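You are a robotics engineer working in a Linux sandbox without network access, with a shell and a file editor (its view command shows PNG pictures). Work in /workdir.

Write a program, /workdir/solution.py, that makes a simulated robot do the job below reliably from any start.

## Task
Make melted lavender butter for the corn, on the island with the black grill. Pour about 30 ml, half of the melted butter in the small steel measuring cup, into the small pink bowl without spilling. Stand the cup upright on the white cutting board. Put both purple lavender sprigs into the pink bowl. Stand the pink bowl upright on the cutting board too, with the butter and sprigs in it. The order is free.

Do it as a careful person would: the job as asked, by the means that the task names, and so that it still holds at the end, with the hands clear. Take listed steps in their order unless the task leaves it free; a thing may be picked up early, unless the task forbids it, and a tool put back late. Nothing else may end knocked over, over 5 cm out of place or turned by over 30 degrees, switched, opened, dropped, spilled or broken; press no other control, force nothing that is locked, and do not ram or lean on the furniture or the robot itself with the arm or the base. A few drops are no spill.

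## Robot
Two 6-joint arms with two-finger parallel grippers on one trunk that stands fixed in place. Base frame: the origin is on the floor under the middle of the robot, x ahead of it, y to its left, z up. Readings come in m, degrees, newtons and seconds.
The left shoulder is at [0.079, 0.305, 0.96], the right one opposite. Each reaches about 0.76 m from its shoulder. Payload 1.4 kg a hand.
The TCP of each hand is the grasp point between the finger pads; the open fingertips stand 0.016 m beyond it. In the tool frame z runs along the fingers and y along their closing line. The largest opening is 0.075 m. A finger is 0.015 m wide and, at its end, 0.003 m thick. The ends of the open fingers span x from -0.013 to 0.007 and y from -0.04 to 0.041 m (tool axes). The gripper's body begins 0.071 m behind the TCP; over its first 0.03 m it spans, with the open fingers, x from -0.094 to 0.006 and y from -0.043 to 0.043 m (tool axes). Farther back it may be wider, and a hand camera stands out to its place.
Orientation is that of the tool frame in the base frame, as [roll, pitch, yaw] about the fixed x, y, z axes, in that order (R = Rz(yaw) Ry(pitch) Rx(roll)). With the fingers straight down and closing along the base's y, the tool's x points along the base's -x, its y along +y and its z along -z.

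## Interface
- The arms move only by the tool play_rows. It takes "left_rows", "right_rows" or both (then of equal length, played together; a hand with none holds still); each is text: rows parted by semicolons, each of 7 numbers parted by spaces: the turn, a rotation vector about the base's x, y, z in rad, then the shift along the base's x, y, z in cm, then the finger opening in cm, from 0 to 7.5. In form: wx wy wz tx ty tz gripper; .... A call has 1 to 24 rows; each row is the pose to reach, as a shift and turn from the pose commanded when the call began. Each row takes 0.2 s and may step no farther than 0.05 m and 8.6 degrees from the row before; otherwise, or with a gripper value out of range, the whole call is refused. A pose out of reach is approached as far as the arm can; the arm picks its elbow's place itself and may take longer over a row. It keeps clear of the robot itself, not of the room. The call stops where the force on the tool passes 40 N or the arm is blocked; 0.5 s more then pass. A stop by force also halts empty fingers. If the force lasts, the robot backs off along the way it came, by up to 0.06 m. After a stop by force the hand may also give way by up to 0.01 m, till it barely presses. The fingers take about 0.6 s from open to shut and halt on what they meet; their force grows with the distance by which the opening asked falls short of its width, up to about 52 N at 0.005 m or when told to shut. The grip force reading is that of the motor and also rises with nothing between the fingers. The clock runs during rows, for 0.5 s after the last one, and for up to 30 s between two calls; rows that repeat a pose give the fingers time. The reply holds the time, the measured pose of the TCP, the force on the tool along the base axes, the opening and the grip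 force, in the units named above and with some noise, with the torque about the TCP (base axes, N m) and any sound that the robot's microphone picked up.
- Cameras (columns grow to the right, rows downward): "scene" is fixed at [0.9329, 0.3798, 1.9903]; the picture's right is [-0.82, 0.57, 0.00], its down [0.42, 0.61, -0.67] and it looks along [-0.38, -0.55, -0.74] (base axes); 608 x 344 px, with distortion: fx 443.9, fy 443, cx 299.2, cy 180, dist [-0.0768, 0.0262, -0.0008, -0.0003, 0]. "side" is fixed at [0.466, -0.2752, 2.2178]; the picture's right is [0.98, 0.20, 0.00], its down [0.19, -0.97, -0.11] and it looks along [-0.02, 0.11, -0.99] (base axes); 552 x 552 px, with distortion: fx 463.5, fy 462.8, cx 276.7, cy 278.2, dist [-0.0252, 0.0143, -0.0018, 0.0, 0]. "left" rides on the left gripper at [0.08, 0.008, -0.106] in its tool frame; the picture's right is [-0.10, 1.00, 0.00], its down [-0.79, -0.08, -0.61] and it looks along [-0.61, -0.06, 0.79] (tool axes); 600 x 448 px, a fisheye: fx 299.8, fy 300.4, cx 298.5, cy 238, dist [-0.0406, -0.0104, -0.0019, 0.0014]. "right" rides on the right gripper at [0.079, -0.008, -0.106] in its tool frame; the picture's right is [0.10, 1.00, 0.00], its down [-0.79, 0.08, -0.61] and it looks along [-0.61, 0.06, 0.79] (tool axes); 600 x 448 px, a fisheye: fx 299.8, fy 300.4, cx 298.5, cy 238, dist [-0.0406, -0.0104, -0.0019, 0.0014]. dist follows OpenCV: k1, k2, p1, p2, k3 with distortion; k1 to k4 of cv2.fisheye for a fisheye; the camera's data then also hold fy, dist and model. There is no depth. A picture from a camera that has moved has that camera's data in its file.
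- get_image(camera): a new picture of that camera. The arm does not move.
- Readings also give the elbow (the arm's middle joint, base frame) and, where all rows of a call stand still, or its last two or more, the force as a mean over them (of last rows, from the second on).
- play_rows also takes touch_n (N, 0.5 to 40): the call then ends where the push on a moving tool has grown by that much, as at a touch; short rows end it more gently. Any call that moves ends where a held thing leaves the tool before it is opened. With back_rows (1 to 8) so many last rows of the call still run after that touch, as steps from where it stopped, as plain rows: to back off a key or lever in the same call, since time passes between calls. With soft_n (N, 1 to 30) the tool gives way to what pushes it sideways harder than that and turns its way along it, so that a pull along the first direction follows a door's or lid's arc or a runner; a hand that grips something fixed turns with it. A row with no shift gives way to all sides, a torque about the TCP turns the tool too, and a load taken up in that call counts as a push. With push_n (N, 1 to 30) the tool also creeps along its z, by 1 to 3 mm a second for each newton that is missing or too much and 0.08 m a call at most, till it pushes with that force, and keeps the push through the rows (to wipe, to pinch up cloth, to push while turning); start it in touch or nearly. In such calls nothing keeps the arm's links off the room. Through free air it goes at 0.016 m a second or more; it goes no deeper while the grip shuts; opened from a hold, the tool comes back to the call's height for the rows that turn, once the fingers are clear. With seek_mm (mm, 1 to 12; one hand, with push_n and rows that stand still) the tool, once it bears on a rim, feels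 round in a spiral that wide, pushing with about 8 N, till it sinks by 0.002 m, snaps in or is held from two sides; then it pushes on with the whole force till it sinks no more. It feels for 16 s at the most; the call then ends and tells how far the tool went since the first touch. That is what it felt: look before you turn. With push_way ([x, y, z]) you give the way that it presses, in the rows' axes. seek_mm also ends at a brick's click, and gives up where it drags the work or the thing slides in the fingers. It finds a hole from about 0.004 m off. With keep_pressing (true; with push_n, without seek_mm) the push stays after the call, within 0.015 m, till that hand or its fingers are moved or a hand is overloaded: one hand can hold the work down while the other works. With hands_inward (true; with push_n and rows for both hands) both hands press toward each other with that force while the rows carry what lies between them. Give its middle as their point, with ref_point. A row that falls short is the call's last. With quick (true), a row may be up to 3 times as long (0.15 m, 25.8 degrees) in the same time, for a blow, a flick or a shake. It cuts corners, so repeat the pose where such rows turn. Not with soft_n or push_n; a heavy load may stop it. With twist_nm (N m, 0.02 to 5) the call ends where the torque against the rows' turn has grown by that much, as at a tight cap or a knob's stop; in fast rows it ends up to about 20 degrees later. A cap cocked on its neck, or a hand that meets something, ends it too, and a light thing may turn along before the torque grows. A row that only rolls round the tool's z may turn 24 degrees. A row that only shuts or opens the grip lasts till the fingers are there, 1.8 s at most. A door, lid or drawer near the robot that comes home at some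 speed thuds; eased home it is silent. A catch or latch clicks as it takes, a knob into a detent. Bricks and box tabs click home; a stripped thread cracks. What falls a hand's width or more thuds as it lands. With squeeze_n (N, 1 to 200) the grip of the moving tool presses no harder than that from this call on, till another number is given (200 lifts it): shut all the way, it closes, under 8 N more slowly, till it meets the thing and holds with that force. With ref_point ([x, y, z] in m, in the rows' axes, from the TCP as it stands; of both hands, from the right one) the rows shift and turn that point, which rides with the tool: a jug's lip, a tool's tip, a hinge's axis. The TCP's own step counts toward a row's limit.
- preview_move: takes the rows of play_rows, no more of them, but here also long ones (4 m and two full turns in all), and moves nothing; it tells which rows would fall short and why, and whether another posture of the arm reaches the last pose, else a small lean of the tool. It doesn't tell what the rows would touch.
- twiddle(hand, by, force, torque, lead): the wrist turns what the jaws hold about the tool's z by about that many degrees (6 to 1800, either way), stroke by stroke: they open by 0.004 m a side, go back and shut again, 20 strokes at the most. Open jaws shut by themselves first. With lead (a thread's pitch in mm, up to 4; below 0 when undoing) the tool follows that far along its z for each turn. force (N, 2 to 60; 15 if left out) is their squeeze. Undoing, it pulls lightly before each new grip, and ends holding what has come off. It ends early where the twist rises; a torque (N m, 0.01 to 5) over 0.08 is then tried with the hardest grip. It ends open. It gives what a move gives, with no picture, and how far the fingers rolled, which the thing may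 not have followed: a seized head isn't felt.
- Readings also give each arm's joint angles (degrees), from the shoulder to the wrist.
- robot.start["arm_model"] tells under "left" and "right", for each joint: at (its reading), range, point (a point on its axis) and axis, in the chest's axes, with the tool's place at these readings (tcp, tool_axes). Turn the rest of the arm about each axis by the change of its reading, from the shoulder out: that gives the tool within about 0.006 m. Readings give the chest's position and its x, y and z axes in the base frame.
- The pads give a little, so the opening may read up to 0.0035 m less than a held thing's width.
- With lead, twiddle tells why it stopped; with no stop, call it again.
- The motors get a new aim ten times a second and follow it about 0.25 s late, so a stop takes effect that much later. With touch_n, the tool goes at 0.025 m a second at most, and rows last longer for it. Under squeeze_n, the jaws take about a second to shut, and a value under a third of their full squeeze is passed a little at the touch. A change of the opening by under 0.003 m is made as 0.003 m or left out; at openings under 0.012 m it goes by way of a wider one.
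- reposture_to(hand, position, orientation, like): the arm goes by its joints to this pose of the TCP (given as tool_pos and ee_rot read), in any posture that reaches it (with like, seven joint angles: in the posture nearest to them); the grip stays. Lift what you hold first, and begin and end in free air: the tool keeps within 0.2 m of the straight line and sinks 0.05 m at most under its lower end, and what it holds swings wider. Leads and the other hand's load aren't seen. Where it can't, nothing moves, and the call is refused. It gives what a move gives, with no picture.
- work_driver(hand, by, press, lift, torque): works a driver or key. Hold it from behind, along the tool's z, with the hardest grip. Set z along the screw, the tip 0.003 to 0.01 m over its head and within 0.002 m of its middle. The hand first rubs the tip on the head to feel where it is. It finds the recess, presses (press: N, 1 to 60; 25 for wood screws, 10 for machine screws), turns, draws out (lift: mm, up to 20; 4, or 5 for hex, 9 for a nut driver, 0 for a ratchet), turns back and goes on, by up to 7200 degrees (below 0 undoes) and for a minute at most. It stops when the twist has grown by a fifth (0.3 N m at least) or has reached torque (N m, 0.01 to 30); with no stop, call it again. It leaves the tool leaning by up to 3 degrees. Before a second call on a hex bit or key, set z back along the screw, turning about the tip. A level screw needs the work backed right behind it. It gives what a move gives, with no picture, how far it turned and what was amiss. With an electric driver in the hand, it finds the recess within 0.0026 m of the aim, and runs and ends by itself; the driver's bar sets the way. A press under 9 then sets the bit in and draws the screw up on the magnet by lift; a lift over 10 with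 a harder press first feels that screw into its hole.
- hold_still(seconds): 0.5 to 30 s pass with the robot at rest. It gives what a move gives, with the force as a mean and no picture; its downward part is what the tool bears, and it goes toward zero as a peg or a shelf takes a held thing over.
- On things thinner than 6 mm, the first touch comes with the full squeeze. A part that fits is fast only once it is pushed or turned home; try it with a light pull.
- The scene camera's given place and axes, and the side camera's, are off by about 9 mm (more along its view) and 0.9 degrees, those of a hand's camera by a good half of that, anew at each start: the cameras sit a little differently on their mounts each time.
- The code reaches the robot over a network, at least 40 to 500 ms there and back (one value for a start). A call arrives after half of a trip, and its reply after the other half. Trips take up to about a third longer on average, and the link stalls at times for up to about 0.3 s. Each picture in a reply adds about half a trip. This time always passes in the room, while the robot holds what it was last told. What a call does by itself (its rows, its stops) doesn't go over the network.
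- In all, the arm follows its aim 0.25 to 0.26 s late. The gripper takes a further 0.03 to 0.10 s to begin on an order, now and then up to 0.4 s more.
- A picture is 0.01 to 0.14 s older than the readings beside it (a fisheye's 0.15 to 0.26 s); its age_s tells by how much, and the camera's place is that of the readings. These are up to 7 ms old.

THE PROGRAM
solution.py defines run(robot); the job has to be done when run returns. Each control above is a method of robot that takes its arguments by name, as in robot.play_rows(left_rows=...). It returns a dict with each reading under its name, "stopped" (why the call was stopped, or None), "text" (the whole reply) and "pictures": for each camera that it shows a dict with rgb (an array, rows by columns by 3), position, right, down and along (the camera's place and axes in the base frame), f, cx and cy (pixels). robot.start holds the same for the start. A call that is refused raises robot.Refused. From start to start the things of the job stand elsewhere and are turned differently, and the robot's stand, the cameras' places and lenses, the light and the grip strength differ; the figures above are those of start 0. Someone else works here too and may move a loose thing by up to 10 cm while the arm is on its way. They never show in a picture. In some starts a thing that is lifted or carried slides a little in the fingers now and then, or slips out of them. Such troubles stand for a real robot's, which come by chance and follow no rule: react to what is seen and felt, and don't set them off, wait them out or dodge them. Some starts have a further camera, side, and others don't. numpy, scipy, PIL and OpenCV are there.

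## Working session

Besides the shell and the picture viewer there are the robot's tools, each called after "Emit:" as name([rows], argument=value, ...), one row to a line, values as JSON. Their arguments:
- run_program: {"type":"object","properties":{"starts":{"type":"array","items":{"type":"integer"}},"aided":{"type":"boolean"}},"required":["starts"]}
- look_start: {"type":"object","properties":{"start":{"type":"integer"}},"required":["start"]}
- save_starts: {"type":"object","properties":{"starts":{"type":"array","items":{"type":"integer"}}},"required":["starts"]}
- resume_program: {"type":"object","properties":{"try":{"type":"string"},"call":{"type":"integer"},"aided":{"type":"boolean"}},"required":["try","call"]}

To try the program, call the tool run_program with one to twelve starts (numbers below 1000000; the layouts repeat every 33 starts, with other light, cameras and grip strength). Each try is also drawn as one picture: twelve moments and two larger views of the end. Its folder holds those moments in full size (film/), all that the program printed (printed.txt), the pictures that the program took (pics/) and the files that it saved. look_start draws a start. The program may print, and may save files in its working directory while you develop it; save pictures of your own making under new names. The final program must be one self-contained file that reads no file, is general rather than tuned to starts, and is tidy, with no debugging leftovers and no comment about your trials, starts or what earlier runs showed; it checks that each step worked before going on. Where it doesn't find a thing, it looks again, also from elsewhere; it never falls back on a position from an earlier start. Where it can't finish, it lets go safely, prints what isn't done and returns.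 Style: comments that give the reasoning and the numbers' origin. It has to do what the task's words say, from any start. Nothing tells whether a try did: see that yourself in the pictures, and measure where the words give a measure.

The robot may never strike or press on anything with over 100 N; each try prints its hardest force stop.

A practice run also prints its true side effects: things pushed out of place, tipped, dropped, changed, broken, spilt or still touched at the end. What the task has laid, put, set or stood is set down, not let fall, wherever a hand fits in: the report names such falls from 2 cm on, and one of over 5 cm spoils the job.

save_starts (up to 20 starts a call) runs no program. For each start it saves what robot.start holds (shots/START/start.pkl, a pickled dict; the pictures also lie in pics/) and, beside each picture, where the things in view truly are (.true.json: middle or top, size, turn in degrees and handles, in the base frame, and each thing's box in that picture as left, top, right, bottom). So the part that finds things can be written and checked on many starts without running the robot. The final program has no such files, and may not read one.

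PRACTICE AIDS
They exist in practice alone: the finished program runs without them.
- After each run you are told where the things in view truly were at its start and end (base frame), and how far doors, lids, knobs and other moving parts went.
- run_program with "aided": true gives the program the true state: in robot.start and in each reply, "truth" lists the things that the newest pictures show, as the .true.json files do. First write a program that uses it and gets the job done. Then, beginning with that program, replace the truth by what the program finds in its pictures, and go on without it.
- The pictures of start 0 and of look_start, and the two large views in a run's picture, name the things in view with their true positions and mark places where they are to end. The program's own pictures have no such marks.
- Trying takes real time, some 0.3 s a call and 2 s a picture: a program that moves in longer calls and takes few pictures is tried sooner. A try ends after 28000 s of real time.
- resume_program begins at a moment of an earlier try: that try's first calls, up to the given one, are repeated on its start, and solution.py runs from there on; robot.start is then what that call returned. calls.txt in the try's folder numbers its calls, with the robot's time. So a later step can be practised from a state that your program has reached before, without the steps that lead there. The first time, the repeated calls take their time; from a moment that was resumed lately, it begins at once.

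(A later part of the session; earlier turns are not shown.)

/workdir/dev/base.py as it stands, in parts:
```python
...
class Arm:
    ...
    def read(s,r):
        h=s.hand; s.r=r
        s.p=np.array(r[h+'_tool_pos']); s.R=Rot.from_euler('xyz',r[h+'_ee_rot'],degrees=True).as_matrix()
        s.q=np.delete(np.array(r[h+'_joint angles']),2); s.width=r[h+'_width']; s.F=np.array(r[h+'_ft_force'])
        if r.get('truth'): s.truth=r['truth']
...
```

Emit:
run_program(starts=[524,525,526,527,528,529,530,531,532,533,534,535])

```text
start 524: the program ran to its end; ended at 458 s after 232 calls; force stops 0; side effects: none; picture: runs/136_start524/film.png
truly, at the start (base frame, m): measuring cup middle [0.496, -0.538, 0.946], turned -77.0 degrees; small bowl middle [0.484, -0.292, 0.957], turned 90.0 degrees; cutting board top [0.716, -0.502, 0.924], turned 90.0 degrees; lavender sprig middle [0.345, -0.222, 0.924], turned 14.0 degrees; pink bowl top [0.484, -0.292, 0.927], turned 90.0 degrees; lavender sprig middle [0.363, -0.26, 0.924], turned -180.0 degrees; teaspoon middle [0.325, -0.433, 0.928], turned -83.0 degrees; electric grill cord middle [0.449, 0.434, 0.93]; corn cob middle [0.428, -0.002, 1.077], turned -90.0 degrees; electric grill plug middle [0.4, 0.633, 1.015], turned 0.0 degrees; corn cob middle [0.504, 0.026, 1.076], turned 90.0 degrees; chicken thigh middle [0.603, 0.118, 1.066]; grill plate middle [0.542, 0.028, 1.048], turned 90.0 degrees; tongs middle [0.647, 0.335, 0.935], turned -170.0 degrees; electric grill middle [0.542, 0.028, 0.98], turned 90.0 degrees; jar cap middle [0.525, -0.709, 1.032], turned 117.0 degrees
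truly, at the end (base frame, m): measuring cup middle [0.624, -0.6, 0.95], turned -119.0 degrees; small bowl middle [0.654, -0.32, 0.961], turned 55.0 degrees; cutting board top [0.716, -0.502, 0.924], turned 90.0 degrees; lavender sprig middle [0.64, -0.324, 0.964], turned -31.0 degrees; pink bowl top [0.654, -0.32, 0.931], turned 55.0 degrees; lavender sprig middle [0.658, -0.325, 0.964], turned 134.0 degrees; cutting board middle [0.716, -0.502, 0.922], turned 89.0 degrees; electric grill cord middle [0.449, 0.434, 0.93]; corn cob middle [0.428, -0.002, 1.077], turned -90.0 degrees; jar cap middle [0.525, -0.709, 1.032], turned 117.0 degrees; lavender jar middle [0.525, -0.709, 0.976], turned 117.0 degrees; teaspoon middle [0.325, -0.433, 0.928], turned -83.0 degrees; electric grill plug middle [0.4, 0.633, 1.015], turned 0.0 degrees; corn cob middle [0.504, 0.026, 1.076], turned 90.0 degrees; chicken thigh middle [0.603, 0.118, 1.066]; chicken thigh middle [0.652, -0.059, 1.065]

start 525: the program ran to its end; ended at 400 s after 205 calls; force stops 0; side effects: none; picture: runs/136_start525/film.png
truly, at the start (base frame, m): measuring cup middle [0.45, -0.481, 0.946], turned 64.0 degrees; small bowl middle [0.484, -0.242, 0.957], turned 90.0 degrees; cutting board top [0.716, -0.452, 0.924], turned 90.0 degrees; lavender sprig middle [0.327, -0.155, 0.924], turned -180.0 degrees; pink bowl top [0.484, -0.242, 0.927], turned 90.0 degrees; lavender sprig middle [0.332, -0.228, 0.924], turned 138.0 degrees; teaspoon middle [0.325, -0.383, 0.928], turned -83.0 degrees; electric grill cord middle [0.449, 0.484, 0.93]; corn cob middle [0.428, 0.048, 1.077], turned -90.0 degrees; corn cob middle [0.504, 0.076, 1.076], turned 90.0 degrees; grill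 plate middle [0.542, 0.078, 1.048], turned 90.0 degrees; chicken thigh middle [0.603, 0.168, 1.066]; electric grill middle [0.542, 0.078, 0.98], turned 90.0 degrees; jar cap middle [0.525, -0.659, 1.032], turned 117.0 degrees; lavender jar middle [0.525, -0.659, 0.976], turned 117.0 degrees; tongs middle [0.647, 0.385, 0.935], turned -170.0 degrees
truly, at the end (base frame, m): measuring cup middle [0.694, -0.274, 0.95], turned -2.0 degrees; small bowl middle [0.656, -0.425, 0.961], turned 23.0 degrees; cutting board top [0.716, -0.452, 0.924], turned 90.0 degrees; lavender sprig middle [0.655, -0.428, 0.966], turned 113.0 degrees; pink bowl top [0.656, -0.425, 0.931], turned 23.0 degrees; lavender sprig middle [0.652, -0.428, 0.974], turned 16.0 degrees; cutting board middle [0.716, -0.452, 0.922], turned 89.0 degrees; electric grill cord middle [0.449, 0.484, 0.93]; corn cob middle [0.428, 0.048, 1.077], turned -90.0 degrees; corn cob middle [0.504, 0.076, 1.076], turned 90.0 degrees; jar cap middle [0.525, -0.659, 1.032], turned 117.0 degrees; grill plate middle [0.542, 0.078, 1.048], turned 90.0 degrees; teaspoon middle [0.325, -0.383, 0.928], turned -83.0 degrees; chicken thigh middle [0.603, 0.168, 1.066]; lavender jar middle [0.525, -0.659, 0.976], turned 117.0 degrees; electric grill middle [0.542, 0.078, 0.98], turned 90.0 degrees

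start 526: the program ran to its end; ended at 398 s after 206 calls; force stops 0; side effects: none; picture: runs/136_start526/film.png
truly, at the start (base frame, m): measuring cup middle [0.468, -0.285, 0.946], turned -118.0 degrees; small bowl middle [0.483, -0.054, 0.957], turned 4.0 degrees; cutting board top [0.716, -0.302, 0.924], turned 90.0 degrees; lavender sprig middle [0.31, -0.042, 0.924], turned -62.0 degrees; pink bowl top [0.483, -0.054, 0.927], turned 4.0 degrees; lavender sprig middle [0.373, -0.179, 0.924], turned 89.0 degrees; dish towel middle [0.449, -0.604, 0.938], its own corners [[0.524, -0.567, 0.934], [0.523, -0.638, 0.927], [0.542, -0.637, 0.939], [0.554, -0.59, 0.926]], 20% lying open; electric grill cord middle [0.449, 0.634, 0.93]; teaspoon middle [0.325, -0.233, 0.928], turned -83.0 degrees; jar cap middle [0.525, -0.509, 1.032], turned 117.0 degrees; lavender jar middle [0.525, -0.509, 0.976], turned 117.0 degrees; corn cob middle [0.428, 0.198, 1.077], turned -90.0 degrees; corn cob middle [0.504, 0.226, 1.076], turned 90.0 degrees; electric grill plug middle [0.4, 0.833, 1.015], turned 0.0 degrees; grill plate middle [0.542, 0.228, 1.048], turned 90.0 degrees; chicken thigh middle [0.603, 0.318, 1.066]
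truly, at the end (base frame, m): measuring cup middle [0.654, -0.457, 0.95], turned -116.0 degrees; small bowl middle [0.667, -0.277, 0.961], turned -41.0 degrees; cutting board top [0.716, -0.302, 0.924], turned 90.0 degrees; lavender sprig middle [0.673, -0.284, 0.965], turned -130.0 degrees; pink bowl top [0.667, -0.277, 0.931], turned -41.0 degrees; lavender sprig middle [0.669, -0.284, 0.97], turned 94.0 degrees; jar cap middle [0.525, -0.509, 1.032], turned 117.0 degrees; cutting board middle [0.716, -0.302, 0.922], turned 89.0 degrees; lavender jar middle [0.525, -0.509, 0.976], turned 117.0 degrees; electric grill cord middle [0.449, 0.634, 0.93]; corn cob middle [0.428, 0.198, 1.077], turned -90.0 degrees; large mug middle [0.626, -0.66, 0.982], turned -54.0 degrees; dish towel middle [0.449, -0.604, 0.938], its own corners [[0.524, -0.567, 0.934], [0.523, -0.638, 0.927], [0.542, -0.637, 0.939], [0.554, -0.59, 0.926]], 20% lying open; teaspoon middle [0.325, -0.233, 0.928], turned -83.0 degrees; corn cob middle [0.504, 0.226, 1.076], turned 90.0 degrees; electric grill plug middle [0.4, 0.833, 1.015], turned 0.0 degrees

start 527: the program ran to its end; ended at 378 s after 219 calls; force stops 0; side effects: none; picture: runs/136_start527/film.png
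truly, at the start (base frame, m): measuring cup middle [0.453, 0.426, 0.946], turned -58.0 degrees; small bowl middle [0.484, 0.608, 0.957], turned 90.0 degrees; cutting board top [0.716, 0.398, 0.924], turned 90.0 degrees; lavender sprig middle [0.327, 0.698, 0.924], turned -169.0 degrees; pink bowl top [0.484, 0.608, 0.927], turned 90.0 degrees; lavender sprig middle [0.34, 0.617, 0.924], turned -44.0 degrees; teaspoon middle [0.325, 0.467, 0.928], turned -83.0 degrees; jar cap middle [0.525, 0.191, 1.032], turned 117.0 degrees; dish towel middle [0.449, 0.096, 0.938], its own corners [[0.524, 0.133, 0.934], [0.523, 0.062, 0.927], [0.542, 0.063, 0.939], [0.554, 0.11, 0.926]], 20% lying open; lavender jar middle [0.525, 0.191, 0.976], turned 117.0 degrees; large mug middle [0.626, 0.04, 0.982], turned -54.0 degrees
truly, at the end (base frame, m): measuring cup middle [0.662, 0.218, 0.95], turned -131.0 degrees; small bowl middle [0.648, 0.374, 0.961], turned 97.0 degrees; cutting board top [0.716, 0.398, 0.924], turned 90.0 degrees; lavender sprig middle [0.643, 0.376, 0.965], turned -158.0 degrees; pink bowl top [0.648, 0.374, 0.931], turned 97.0 degrees; lavender sprig middle [0.662, 0.389, 0.969], turned -90.0 degrees; jar cap middle [0.525, 0.191, 1.032], turned 117.0 degrees; cutting board middle [0.716, 0.398, 0.922], turned 89.0 degrees; lavender jar middle [0.525, 0.191, 0.976], turned 117.0 degrees; large mug middle [0.626, 0.04, 0.982], turned -54.0 degrees; dish towel middle [0.449, 0.096, 0.938], its own corners [[0.524, 0.133, 0.934], [0.523, 0.062, 0.927], [0.542, 0.063, 0.939], [0.554, 0.11, 0.926]], 20% lying open; teaspoon middle [0.325, 0.467, 0.928], turned -83.0 degrees; rubber spatula middle [1.021, 0.35, 0.924], turned -180.0 degrees
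truly, parts that move: left island drawer slides from 0 (shut) to 370 (open) mm: 0 at the start, 0 to 0 on the way, 0 at the end

start 528: the program ran to its end; ended at 395 s after 219 calls; force stops 0; side effects: none; picture: runs/136_start528/film.png
truly, at the start (base frame, m): measuring cup middle [0.478, -0.483, 0.946], turned -86.0 degrees; small bowl middle [0.484, -0.192, 0.957], turned 90.0 degrees; cutting board top [0.716, -0.402, 0.924], turned 90.0 degrees; lavender sprig middle [0.32, -0.194, 0.924], turned 44.0 degrees; pink bowl top [0.484, -0.192, 0.927], turned 90.0 degrees; lavender sprig middle [0.38, -0.239, 0.924], turned -85.0 degrees; teaspoon middle [0.325, -0.333, 0.928], turned -83.0 degrees; electric grill cord middle [0.449, 0.534, 0.93]; corn cob middle [0.428, 0.098, 1.077], turned -90.0 degrees; jar cap middle [0.525, -0.609, 1.032], turned 117.0 degrees; lavender jar middle [0.525, -0.609, 0.976], turned 117.0 degrees; dish towel middle [0.449, -0.704, 0.938], its own corners [[0.524, -0.667, 0.934], [0.523, -0.738, 0.927], [0.542, -0.737, 0.939], [0.554, -0.69, 0.926]], 20% lying open; corn cob middle [0.504, 0.126, 1.076], turned 90.0 degrees; chicken thigh middle [0.603, 0.218, 1.066]; grill plate middle [0.542, 0.128, 1.048], turned 90.0 degrees; electric grill plug middle [0.4, 0.733, 1.015], turned 0.0 degrees
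truly, at the end (base frame, m): measuring cup middle [0.669, -0.473, 0.95], turned -16.0 degrees; small bowl middle [0.652, -0.31, 0.961], turned 80.0 degrees; cutting board top [0.716, -0.402, 0.924], turned 90.0 degrees; lavender sprig middle [0.652, -0.319, 0.965], turned 66.0 degrees; pink bowl top [0.652, -0.31, 0.931], turned 80.0 degrees; lavender sprig middle [0.646, -0.307, 0.963], turned -113.0 degrees; cutting board middle [0.716, -0.402, 0.922], turned 89.0 degrees; electric grill cord middle [0.449, 0.534, 0.93]; chicken drumstick middle [0.579, 0.046, 1.066]; chicken thigh middle [0.652, 0.041, 1.065]; corn cob middle [0.428, 0.098, 1.077], turned -90.0 degrees; teaspoon middle [0.325, -0.333, 0.928], turned -83.0 degrees; corn cob middle [0.504, 0.126, 1.076], turned 90.0 degrees; chicken thigh middle [0.603, 0.218, 1.066]; grill plate middle [0.542, 0.128, 1.048], turned 90.0 degrees; electric grill plug middle [0.4, 0.733, 1.015], turned 0.0 degrees

start 529: the program ran to its end; ended at 387 s after 213 calls; force stops 0; side effects: none; picture: runs/136_start529/film.png
truly, at the start (base frame, m): measuring cup middle [0.453, -0.402, 0.946], turned -159.0 degrees; small bowl middle [0.484, -0.092, 0.957], turned 90.0 degrees; cutting board top [0.716, -0.302, 0.924], turned 90.0 degrees; lavender sprig middle [0.324, -0.119, 0.924], turned -18.0 degrees; pink bowl top [0.484, -0.092, 0.927], turned 90.0 degrees; lavender sprig middle [0.384, -0.088, 0.924], turned -80.0 degrees; dish towel middle [0.449, -0.604, 0.938], its own corners [[0.524, -0.567, 0.934], [0.523, -0.638, 0.927], [0.542, -0.637, 0.939], [0.554, -0.59, 0.926]], 20% lying open; teaspoon middle [0.325, -0.233, 0.928], turned -83.0 degrees; jar cap middle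 [0.525, -0.509, 1.032], turned 117.0 degrees; electric grill cord middle [0.449, 0.634, 0.93]; lavender jar middle [0.525, -0.509, 0.976], turned 117.0 degrees; corn cob middle [0.428, 0.198, 1.077], turned -90.0 degrees; corn cob middle [0.504, 0.226, 1.076], turned 90.0 degrees; grill plate middle [0.542, 0.228, 1.048], turned 90.0 degrees; chicken thigh middle [0.603, 0.318, 1.066]; electric grill plug middle [0.4, 0.833, 1.015], turned 0.0 degrees
truly, at the end (base frame, m): measuring cup middle [0.614, -0.402, 0.95], turned 148.0 degrees; small bowl middle [0.649, -0.229, 0.961], turned 68.0 degrees; cutting board top [0.716, -0.302, 0.924], turned 90.0 degrees; lavender sprig middle [0.658, -0.23, 0.965], turned -22.0 degrees; pink bowl top [0.649, -0.229, 0.931], turned 68.0 degrees; lavender sprig middle [0.645, -0.218, 0.964], turned -122.0 degrees; cutting board middle [0.716, -0.302, 0.922], turned 89.0 degrees; electric grill cord middle [0.449, 0.634, 0.93]; chicken drumstick middle [0.579, 0.146, 1.066]; chicken thigh middle [0.652, 0.141, 1.065]; teaspoon middle [0.325, -0.233, 0.928], turned -83.0 degrees; corn cob middle [0.428, 0.198, 1.077], turned -90.0 degrees; jar cap middle [0.525, -0.509, 1.032], turned 117.0 degrees; corn cob middle [0.504, 0.226, 1.076], turned 90.0 degrees; lavender jar middle [0.525, -0.509, 0.976], turned 117.0 degrees; grill plate middle [0.542, 0.228, 1.048], turned 90.0 degrees

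start 530: the program ran to its end; ended at 482 s after 213 calls; force stops 0; side effects: none; picture: runs/136_start530/film.png
truly, at the start (base frame, m): measuring cup middle [0.452, 0.531, 0.946], turned -3.0 degrees; small bowl middle [0.484, 0.708, 0.957], turned 90.0 degrees; cutting board top [0.716, 0.498, 0.924], turned 90.0 degrees; lavender sprig middle [0.328, 0.811, 0.924], turned -7.0 degrees; pink bowl top [0.484, 0.708, 0.927], turned 90.0 degrees; lavender sprig middle [0.347, 0.72, 0.924], turned 54.0 degrees; teaspoon middle [0.325, 0.567, 0.928], turned -83.0 degrees; jar cap middle [0.525, 0.291, 1.032], turned 117.0 degrees; lavender jar middle [0.525, 0.291, 0.976], turned 117.0 degrees; dish towel middle [0.449, 0.196, 0.938], its own corners [[0.524, 0.233, 0.934], [0.523, 0.162, 0.927], [0.542, 0.163, 0.939], [0.554, 0.21, 0.926]], 20% lying open
truly, at the end (base frame, m): measuring cup middle [0.705, 0.311, 0.95], turned -13.0 degrees; small bowl middle [0.655, 0.474, 0.961], turned 62.0 degrees; cutting board top [0.716, 0.498, 0.924], turned 90.0 degrees; lavender sprig middle [0.636, 0.471, 0.967], turned -22.0 degrees; pink bowl top [0.655, 0.474, 0.931], turned 62.0 degrees; lavender sprig middle [0.652, 0.485, 0.964], turned 21.0 degrees; cutting board middle [0.716, 0.498, 0.922], turned 89.0 degrees; jar cap middle [0.525, 0.291, 1.032], turned 117.0 degrees; lavender jar middle [0.525, 0.291, 0.976], turned 117.0 degrees; teaspoon middle [0.325, 0.567, 0.928], turned -83.0 degrees; large mug middle [0.626, 0.14, 0.982], turned -54.0 degrees; dish towel middle [0.449, 0.196, 0.938], its own corners [[0.524, 0.233, 0.934], [0.523, 0.162, 0.927], [0.542, 0.163, 0.939], [0.554, 0.21, 0.926]], 20% lying open;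 rubber spatula middle [1.021, 0.45, 0.924], turned -180.0 degrees; chicken drumstick middle [0.579, 0.946, 1.066]; chicken thigh middle [0.652, 0.941, 1.065]
truly, parts that move: left island drawer slides from 0 (shut) to 370 (open) mm: 0 at the start, 0 to 0 on the way, 0 at the end

start 531: the program ran to its end; ended at 429 s after 222 calls; force stops 0; side effects: none; picture: runs/136_start531/film.png
truly, at the start (base frame, m): measuring cup middle [0.465, -0.468, 0.946], turned -10.0 degrees; small bowl middle [0.484, -0.242, 0.957], turned 90.0 degrees; cutting board top [0.716, -0.452, 0.924], turned 90.0 degrees; lavender sprig middle [0.328, -0.172, 0.924], turned 12.0 degrees; pink bowl top [0.484, -0.242, 0.927], turned 90.0 degrees; lavender sprig middle [0.38, -0.265, 0.924], turned 81.0 degrees; teaspoon middle [0.325, -0.383, 0.928], turned -83.0 degrees; electric grill cord middle [0.449, 0.484, 0.93]; corn cob middle [0.428, 0.048, 1.077], turned -90.0 degrees; corn cob middle [0.504, 0.076, 1.076], turned 90.0 degrees; grill plate middle [0.542, 0.078, 1.048], turned 90.0 degrees; chicken thigh middle [0.603, 0.168, 1.066]; electric grill middle [0.542, 0.078, 0.98], turned 90.0 degrees; jar cap middle [0.525, -0.659, 1.032], turned 117.0 degrees; lavender jar middle [0.525, -0.659, 0.976], turned 117.0 degrees; tongs middle [0.647, 0.385, 0.935], turned -170.0 degrees
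truly, at the end (base frame, m): measuring cup middle [0.687, -0.533, 0.95], turned 8.0 degrees; small bowl middle [0.664, -0.305, 0.961], turned 33.0 degrees; cutting board top [0.716, -0.452, 0.924], turned 90.0 degrees; lavender sprig middle [0.663, -0.307, 0.963], turned -21.0 degrees; pink bowl top [0.664, -0.305, 0.931], turned 33.0 degrees; lavender sprig middle [0.682, -0.304, 0.966], turned 160.0 degrees; chicken drumstick middle [0.579, -0.004, 1.066]; chicken thigh middle [0.652, -0.009, 1.065]; electric grill cord middle [0.449, 0.484, 0.93]; corn cob middle [0.428, 0.048, 1.077], turned -90.0 degrees; corn cob middle [0.504, 0.076, 1.076], turned 90.0 degrees; cutting board middle [0.716, -0.452, 0.922], turned 89.0 degrees; grill plate middle [0.542, 0.078, 1.048], turned 90.0 degrees; chicken thigh middle [0.603, 0.168, 1.066]; electric grill middle [0.542, 0.078, 0.98], turned 90.0 degrees; teaspoon middle [0.325, -0.383, 0.928], turned -83.0 degrees

start 532: the program ran to its end; ended at 453 s after 235 calls; force stops 1, the hardest at 40 N; side effects: none; picture: runs/136_start532/film.png
truly, at the start (base frame, m): measuring cup middle [0.446, -0.481, 0.946], turned 92.0 degrees; small bowl middle [0.484, -0.292, 0.957], turned 90.0 degrees; cutting board top [0.716, -0.502, 0.924], turned 90.0 degrees; lavender sprig middle [0.326, -0.181, 0.924], turned -7.0 degrees; pink bowl top [0.484, -0.292, 0.927], turned 90.0 degrees; lavender sprig middle [0.34, -0.231, 0.924], turned -2.0 degrees; teaspoon middle [0.325, -0.433, 0.928], turned -83.0 degrees; electric grill cord middle [0.449, 0.434, 0.93]; corn cob middle [0.428, -0.002, 1.077], turned -90.0 degrees; electric grill plug middle [0.4, 0.633, 1.015], turned 0.0 degrees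; corn cob middle [0.504, 0.026, 1.076], turned 90.0 degrees; chicken thigh middle [0.603, 0.118, 1.066]; grill plate middle [0.542, 0.028, 1.048], turned 90.0 degrees; tongs middle [0.647, 0.335, 0.935], turned -170.0 degrees; electric grill middle [0.542, 0.028, 0.98], turned 90.0 degrees; jar cap middle [0.525, -0.709, 1.032], turned 117.0 degrees
truly, at the end (base frame, m): measuring cup middle [0.633, -0.505, 0.95], turned 135.0 degrees; small bowl middle [0.653, -0.321, 0.961], turned 41.0 degrees; cutting board top [0.716, -0.502, 0.924], turned 90.0 degrees; lavender sprig middle [0.657, -0.321, 0.962], turned -62.0 degrees; pink bowl top [0.653, -0.321, 0.931], turned 41.0 degrees; lavender sprig middle [0.652, -0.327, 0.972], turned 49.0 degrees; electric grill cord middle [0.449, 0.434, 0.93]; cutting board middle [0.716, -0.502, 0.922], turned 89.0 degrees; chicken drumstick middle [0.579, -0.054, 1.066]; corn cob middle [0.428, -0.002, 1.077], turned -90.0 degrees; chicken thigh middle [0.652, -0.059, 1.065]; electric grill plug middle [0.4, 0.633, 1.015], turned 0.0 degrees; teaspoon middle [0.325, -0.433, 0.928], turned -83.0 degrees; corn cob middle [0.504, 0.026, 1.076], turned 90.0 degrees; chicken thigh middle [0.603, 0.118, 1.066]; jar cap middle [0.525, -0.709, 1.032], turned 117.0 degrees
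Could not put the sprigs into the bowl yet: the arm was stopped: stopped in row 1 (right hand): the force on the tool passed its limit at 40 N (the readings are from after the stop); the commanded pose is now the measured one.

start 533: the program ran to its end; ended at 378 s after 214 calls; force stops 0; side effects: none; picture: runs/136_start533/film.png
truly, at the start (base frame, m): measuring cup middle [0.505, -0.408, 0.946], turned -83.0 degrees; small bowl middle [0.483, -0.231, 0.957], turned -94.0 degrees; cutting board top [0.716, -0.402, 0.924], turned 90.0 degrees; lavender sprig middle [0.334, -0.077, 0.924], turned 2.0 degrees; pink bowl top [0.483, -0.231, 0.927], turned -94.0 degrees; lavender sprig middle [0.373, -0.19, 0.924], turned 97.0 degrees; teaspoon middle [0.325, -0.333, 0.928], turned -83.0 degrees; electric grill cord middle [0.449, 0.534, 0.93]; corn cob middle [0.428, 0.098, 1.077], turned -90.0 degrees; jar cap middle [0.525, -0.609, 1.032], turned 117.0 degrees; lavender jar middle [0.525, -0.609, 0.976], turned 117.0 degrees; dish towel middle [0.449, -0.704, 0.938], its own corners [[0.524, -0.667, 0.934], [0.523, -0.738, 0.927], [0.542, -0.737, 0.939], [0.554, -0.69, 0.926]], 20% lying open; corn cob middle [0.504, 0.126, 1.076], turned 90.0 degrees; chicken thigh middle [0.603, 0.218, 1.066]; grill plate middle [0.542, 0.128, 1.048], turned 90.0 degrees; electric grill plug middle [0.4, 0.733, 1.015], turned 0.0 degrees
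truly, at the end (base frame, m): measuring cup middle [0.653, -0.527, 0.95], turned -92.0 degrees; small bowl middle [0.664, -0.298, 0.961], turned -74.0 degrees; cutting board top [0.716, -0.402, 0.924], turned 90.0 degrees; lavender sprig middle [0.659, -0.288, 0.963], turned -49.0 degrees; pink bowl top [0.664, -0.298, 0.931], turned -74.0 degrees; lavender sprig middle [0.666, -0.311, 0.963], turned 134.0 degrees; cutting board middle [0.716, -0.402, 0.922], turned 89.0 degrees; electric grill cord middle [0.449, 0.534, 0.93]; chicken drumstick middle [0.579, 0.046, 1.066]; teaspoon middle [0.325, -0.333, 0.928], turned -83.0 degrees; chicken thigh middle [0.652, 0.041, 1.065]; corn cob middle [0.428, 0.098, 1.077], turned -90.0 degrees; corn cob middle [0.504, 0.126, 1.076], turned 90.0 degrees; chicken thigh middle [0.603, 0.218, 1.066]; grill plate middle [0.542, 0.128, 1.048], turned 90.0 degrees; jar cap middle [0.525, -0.609, 1.032], turned 117.0 degrees

start 534: the program ran to its end; ended at 567 s after 318 calls; force stops 0; side effects: none; picture: runs/136_start534/film.png
truly, at the start (base frame, m): measuring cup middle [0.418, 0.516, 0.946], turned 77.0 degrees; small bowl middle [0.484, 0.708, 0.957], turned 90.0 degrees; cutting board top [0.716, 0.498, 0.924], turned 90.0 degrees; lavender sprig middle [0.345, 0.81, 0.924], turned 176.0 degrees; pink bowl top [0.484, 0.708, 0.927], turned 90.0 degrees; lavender sprig middle [0.338, 0.735, 0.924], turned -40.0 degrees; teaspoon middle [0.325, 0.567, 0.928], turned -83.0 degrees; jar cap middle [0.525, 0.291, 1.032], turned 117.0 degrees; lavender jar middle [0.525, 0.291, 0.976], turned 117.0 degrees; dish towel middle [0.449, 0.196, 0.938], its own corners [[0.524, 0.233, 0.934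], [0.523, 0.162, 0.927], [0.542, 0.163, 0.939], [0.554, 0.21, 0.926]], 20% lying open
truly, at the end (base frame, m): measuring cup middle [0.639, 0.601, 0.95], turned 102.0 degrees; small bowl middle [0.665, 0.443, 0.961], turned 59.0 degrees; cutting board top [0.716, 0.498, 0.924], turned 90.0 degrees; lavender sprig middle [0.673, 0.432, 0.967], turned -162.0 degrees; pink bowl top [0.665, 0.443, 0.931], turned 59.0 degrees; lavender sprig middle [0.671, 0.448, 0.964], turned -148.0 degrees; jar cap middle [0.525, 0.291, 1.032], turned 117.0 degrees; lavender jar middle [0.525, 0.291, 0.976], turned 117.0 degrees; cutting board middle [0.716, 0.498, 0.922], turned 89.0 degrees; large mug middle [0.626, 0.14, 0.982], turned -54.0 degrees; dish towel middle [0.449, 0.196, 0.938], its own corners [[0.524, 0.233, 0.934], [0.523, 0.162, 0.927], [0.542, 0.163, 0.939], [0.554, 0.21, 0.926]], 20% lying open; teaspoon middle [0.325, 0.567, 0.928], turned -83.0 degrees
truly, parts that move: left island drawer slides from 0 (shut) to 370 (open) mm: 0 at the start, 0 to 0 on the way, 0 at the end
Could not put the sprigs into the bowl yet: the fingers hold nothing.
Could not put the sprigs into the bowl yet: the fingers hold nothing.
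Could not put the sprigs into the bowl yet: the fingers hold nothing.

start 535: the program ran to its end; ended at 393 s after 211 calls; force stops 0; side effects: none; picture: runs/136_start535/film.png
truly, at the start (base frame, m): measuring cup middle [0.468, 0.447, 0.946], turned 163.0 degrees; small bowl middle [0.472, 0.735, 0.957], turned -87.0 degrees; cutting board top [0.716, 0.498, 0.924], turned 90.0 degrees; lavender sprig middle [0.327, 0.795, 0.924], turned -180.0 degrees; pink bowl top [0.472, 0.735, 0.927], turned -87.0 degrees; lavender sprig middle [0.316, 0.715, 0.924], turned 84.0 degrees; teaspoon middle [0.325, 0.567, 0.928], turned -83.0 degrees; jar cap middle [0.525, 0.291, 1.032], turned 117.0 degrees; lavender jar middle [0.525, 0.291, 0.976], turned 117.0 degrees; dish towel middle [0.449, 0.196, 0.938], its own corners [[0.524, 0.233, 0.934], [0.523, 0.162, 0.927], [0.542, 0.163, 0.939], [0.554, 0.21, 0.926]], 20% lying open
truly, at the end (base frame, m): measuring cup middle [0.62, 0.373, 0.95], turned 152.0 degrees; small bowl middle [0.655, 0.498, 0.961], turned -90.0 degrees; cutting board top [0.716, 0.498, 0.924], turned 90.0 degrees; lavender sprig middle [0.657, 0.505, 0.964], turned -144.0 degrees; pink bowl top [0.655, 0.498, 0.931], turned -90.0 degrees; lavender sprig middle [0.653, 0.508, 0.963], turned 67.0 degrees; cutting board middle [0.716, 0.498, 0.922], turned 89.0 degrees; jar cap middle [0.525, 0.291, 1.032], turned 117.0 degrees; lavender jar middle [0.525, 0.291, 0.976], turned 117.0 degrees; teaspoon middle [0.325, 0.567, 0.928], turned -83.0 degrees; dish towel middle [0.449, 0.196, 0.938], its own corners [[0.524, 0.233, 0.934], [0.523, 0.162, 0.927], [0.542, 0.163, 0.939], [0.554, 0.21, 0.926]],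 20% lying open; large mug middle [0.626, 0.14, 0.982], turned -54.0 degrees; chicken drumstick middle [0.579, 0.946, 1.066]; chicken thigh middle [0.652, 0.941, 1.065]
truly, parts that move: left island drawer slides from 0 (shut) to 370 (open) mm: 0 at the start, 0 to 0 on the way, 0 at the end
```

```bash
cd /workdir; python3 - <<'E'
from PIL import Image
import glob
im=Image.open('runs/136_start524/film.png'); print(im.size)
print([f.split('/')[-1] for f in sorted(glob.glob('runs/136_start524/pics/*.png'))[-3:]])
W=Image.new('RGB',(1600,900))
for i,s in enumerate(range(524,536)):
    f=sorted(glob.glob(f'runs/136_start{s}/pics/*.png'))[-1]
    W.paste(Image.open(f).convert('RGB').resize((400,300),Image.LANCZOS),(400*(i%4),300*(i//4)))
W.save('/tmp/my_end136.png')
E
grep -n -i "stop" runs/136_start532/calls.txt | head; awk '{d=$2-p; p=$2; if ($4=="get_image") printf "| "; else printf "%s:%.1f ", $1, d}' runs/136_start532/calls.txt | cut -c650-1500
```

```text
(1280, 1000)
['262_right.png', '265_right.png', '268_right.png']
:1.3 | 113:3.4 114:1.3 | 116:4.2 117:1.3 | 119:4.0 120:1.0 121:1.2 122:1.2 123:1.6 124:1.6 125:1.6 126:1.6 127:1.6 128:1.2 129:1.0 130:1.0 131:1.0 132:1.3 133:1.6 134:2.6 135:2.6 136:1.3 | 138:3.9 139:1.3 | 141:5.3 142:1.3 | 144:3.8 145:1.3 | 147:4.2 148:1.7 149:1.6 150:1.6 151:1.6 152:1.0 153:1.0 154:2.3 155:2.2 156:3.0 157:1.3 | 159:1.9 160:1.2 161:2.2 162:1.2 163:1.6 164:1.8 165:2.3 166:1.4 | 168:2.8 169:1.4 | 171:3.6 172:1.3 | 174:2.5 175:1.6 176:1.6 177:1.7 178:1.6 179:1.6 180:1.1 181:1.0 182:1.0 183:1.0 184:2.3 185:2.3 186:5.7 187:1.3 | 189:1.8 190:1.2 191:2.2 192:1.5 193:1.6 194:1.5 195:1.3 | 197:3.7 198:3.2 199:1.3 | 201:1.7 202:1.3 | 204:1.5 205:2.7 206:1.6 207:2.6 208:1.6 209:4.4 210:1.6 211:1.8 212:1.5 213:1.6 214:1.6 215:1.7 216:1.5 217:1.0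 218:1.4 219:1.3 | 221:2.8 222:1.4 | 224:4.2 225:1.3 | 227:3.4 228:1.3 | 230:3.0 231:1.3 
```

View /tmp/my_end136.png

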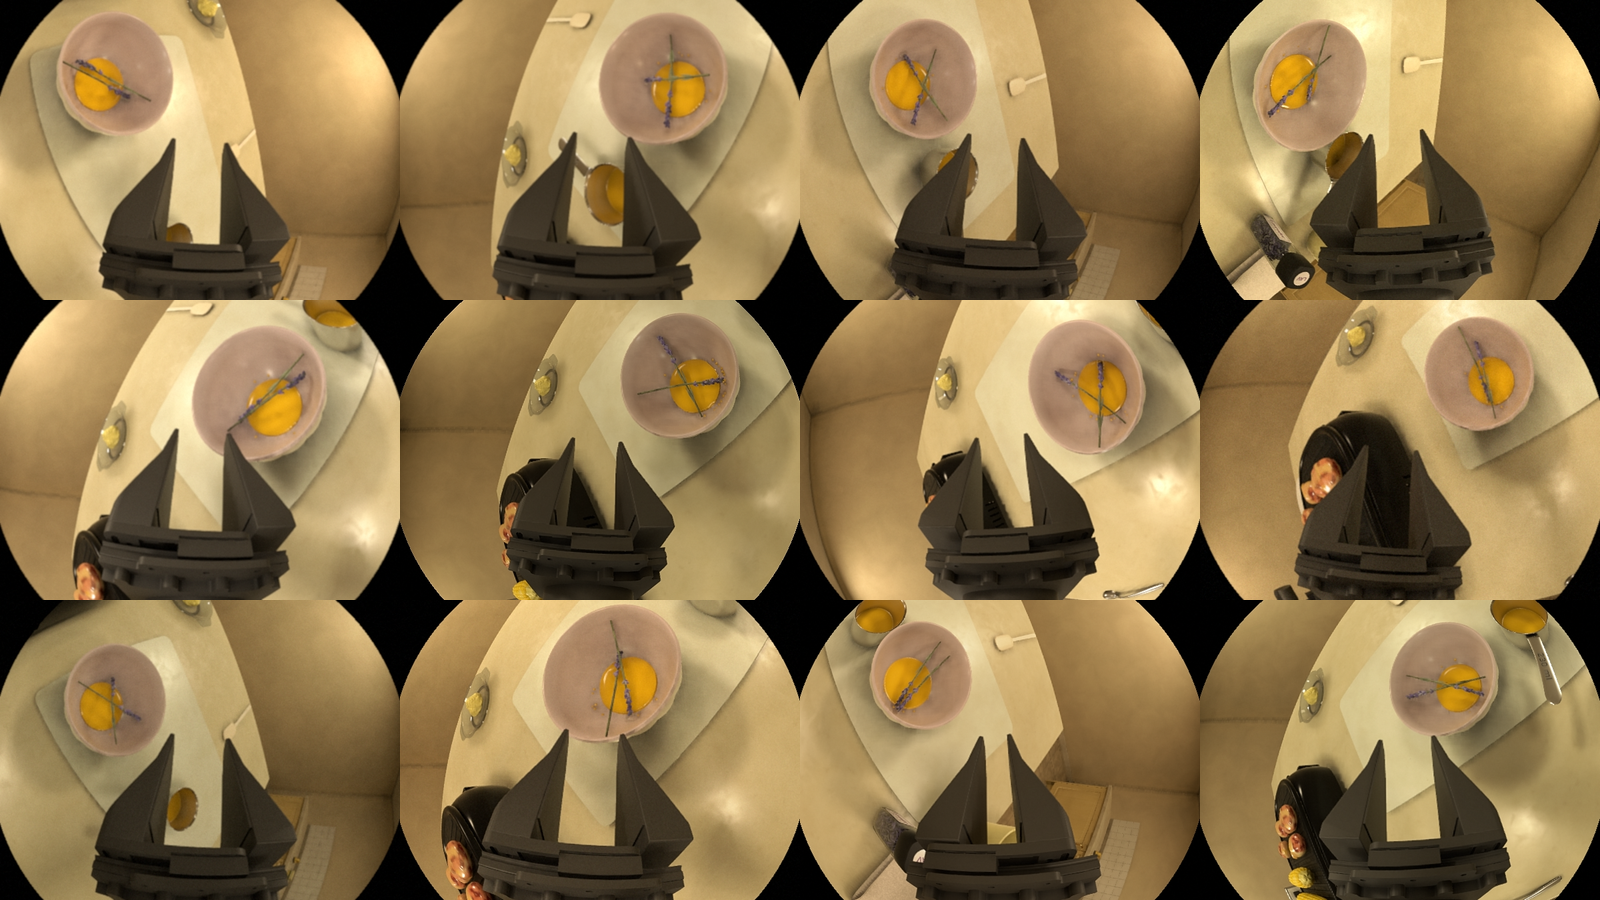

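```bash
cd /workdir; cmp solution.py dev/final_v12.py && echo same; python3 -c "import ast;ast.parse(open('solution.py').read());print('parses')"; wc -l solution.py; grep -nE "open\(|pickle|imwrite|truth|\.save\(" solution.py | head
```

```text
same
parses
2286 solution.py
```

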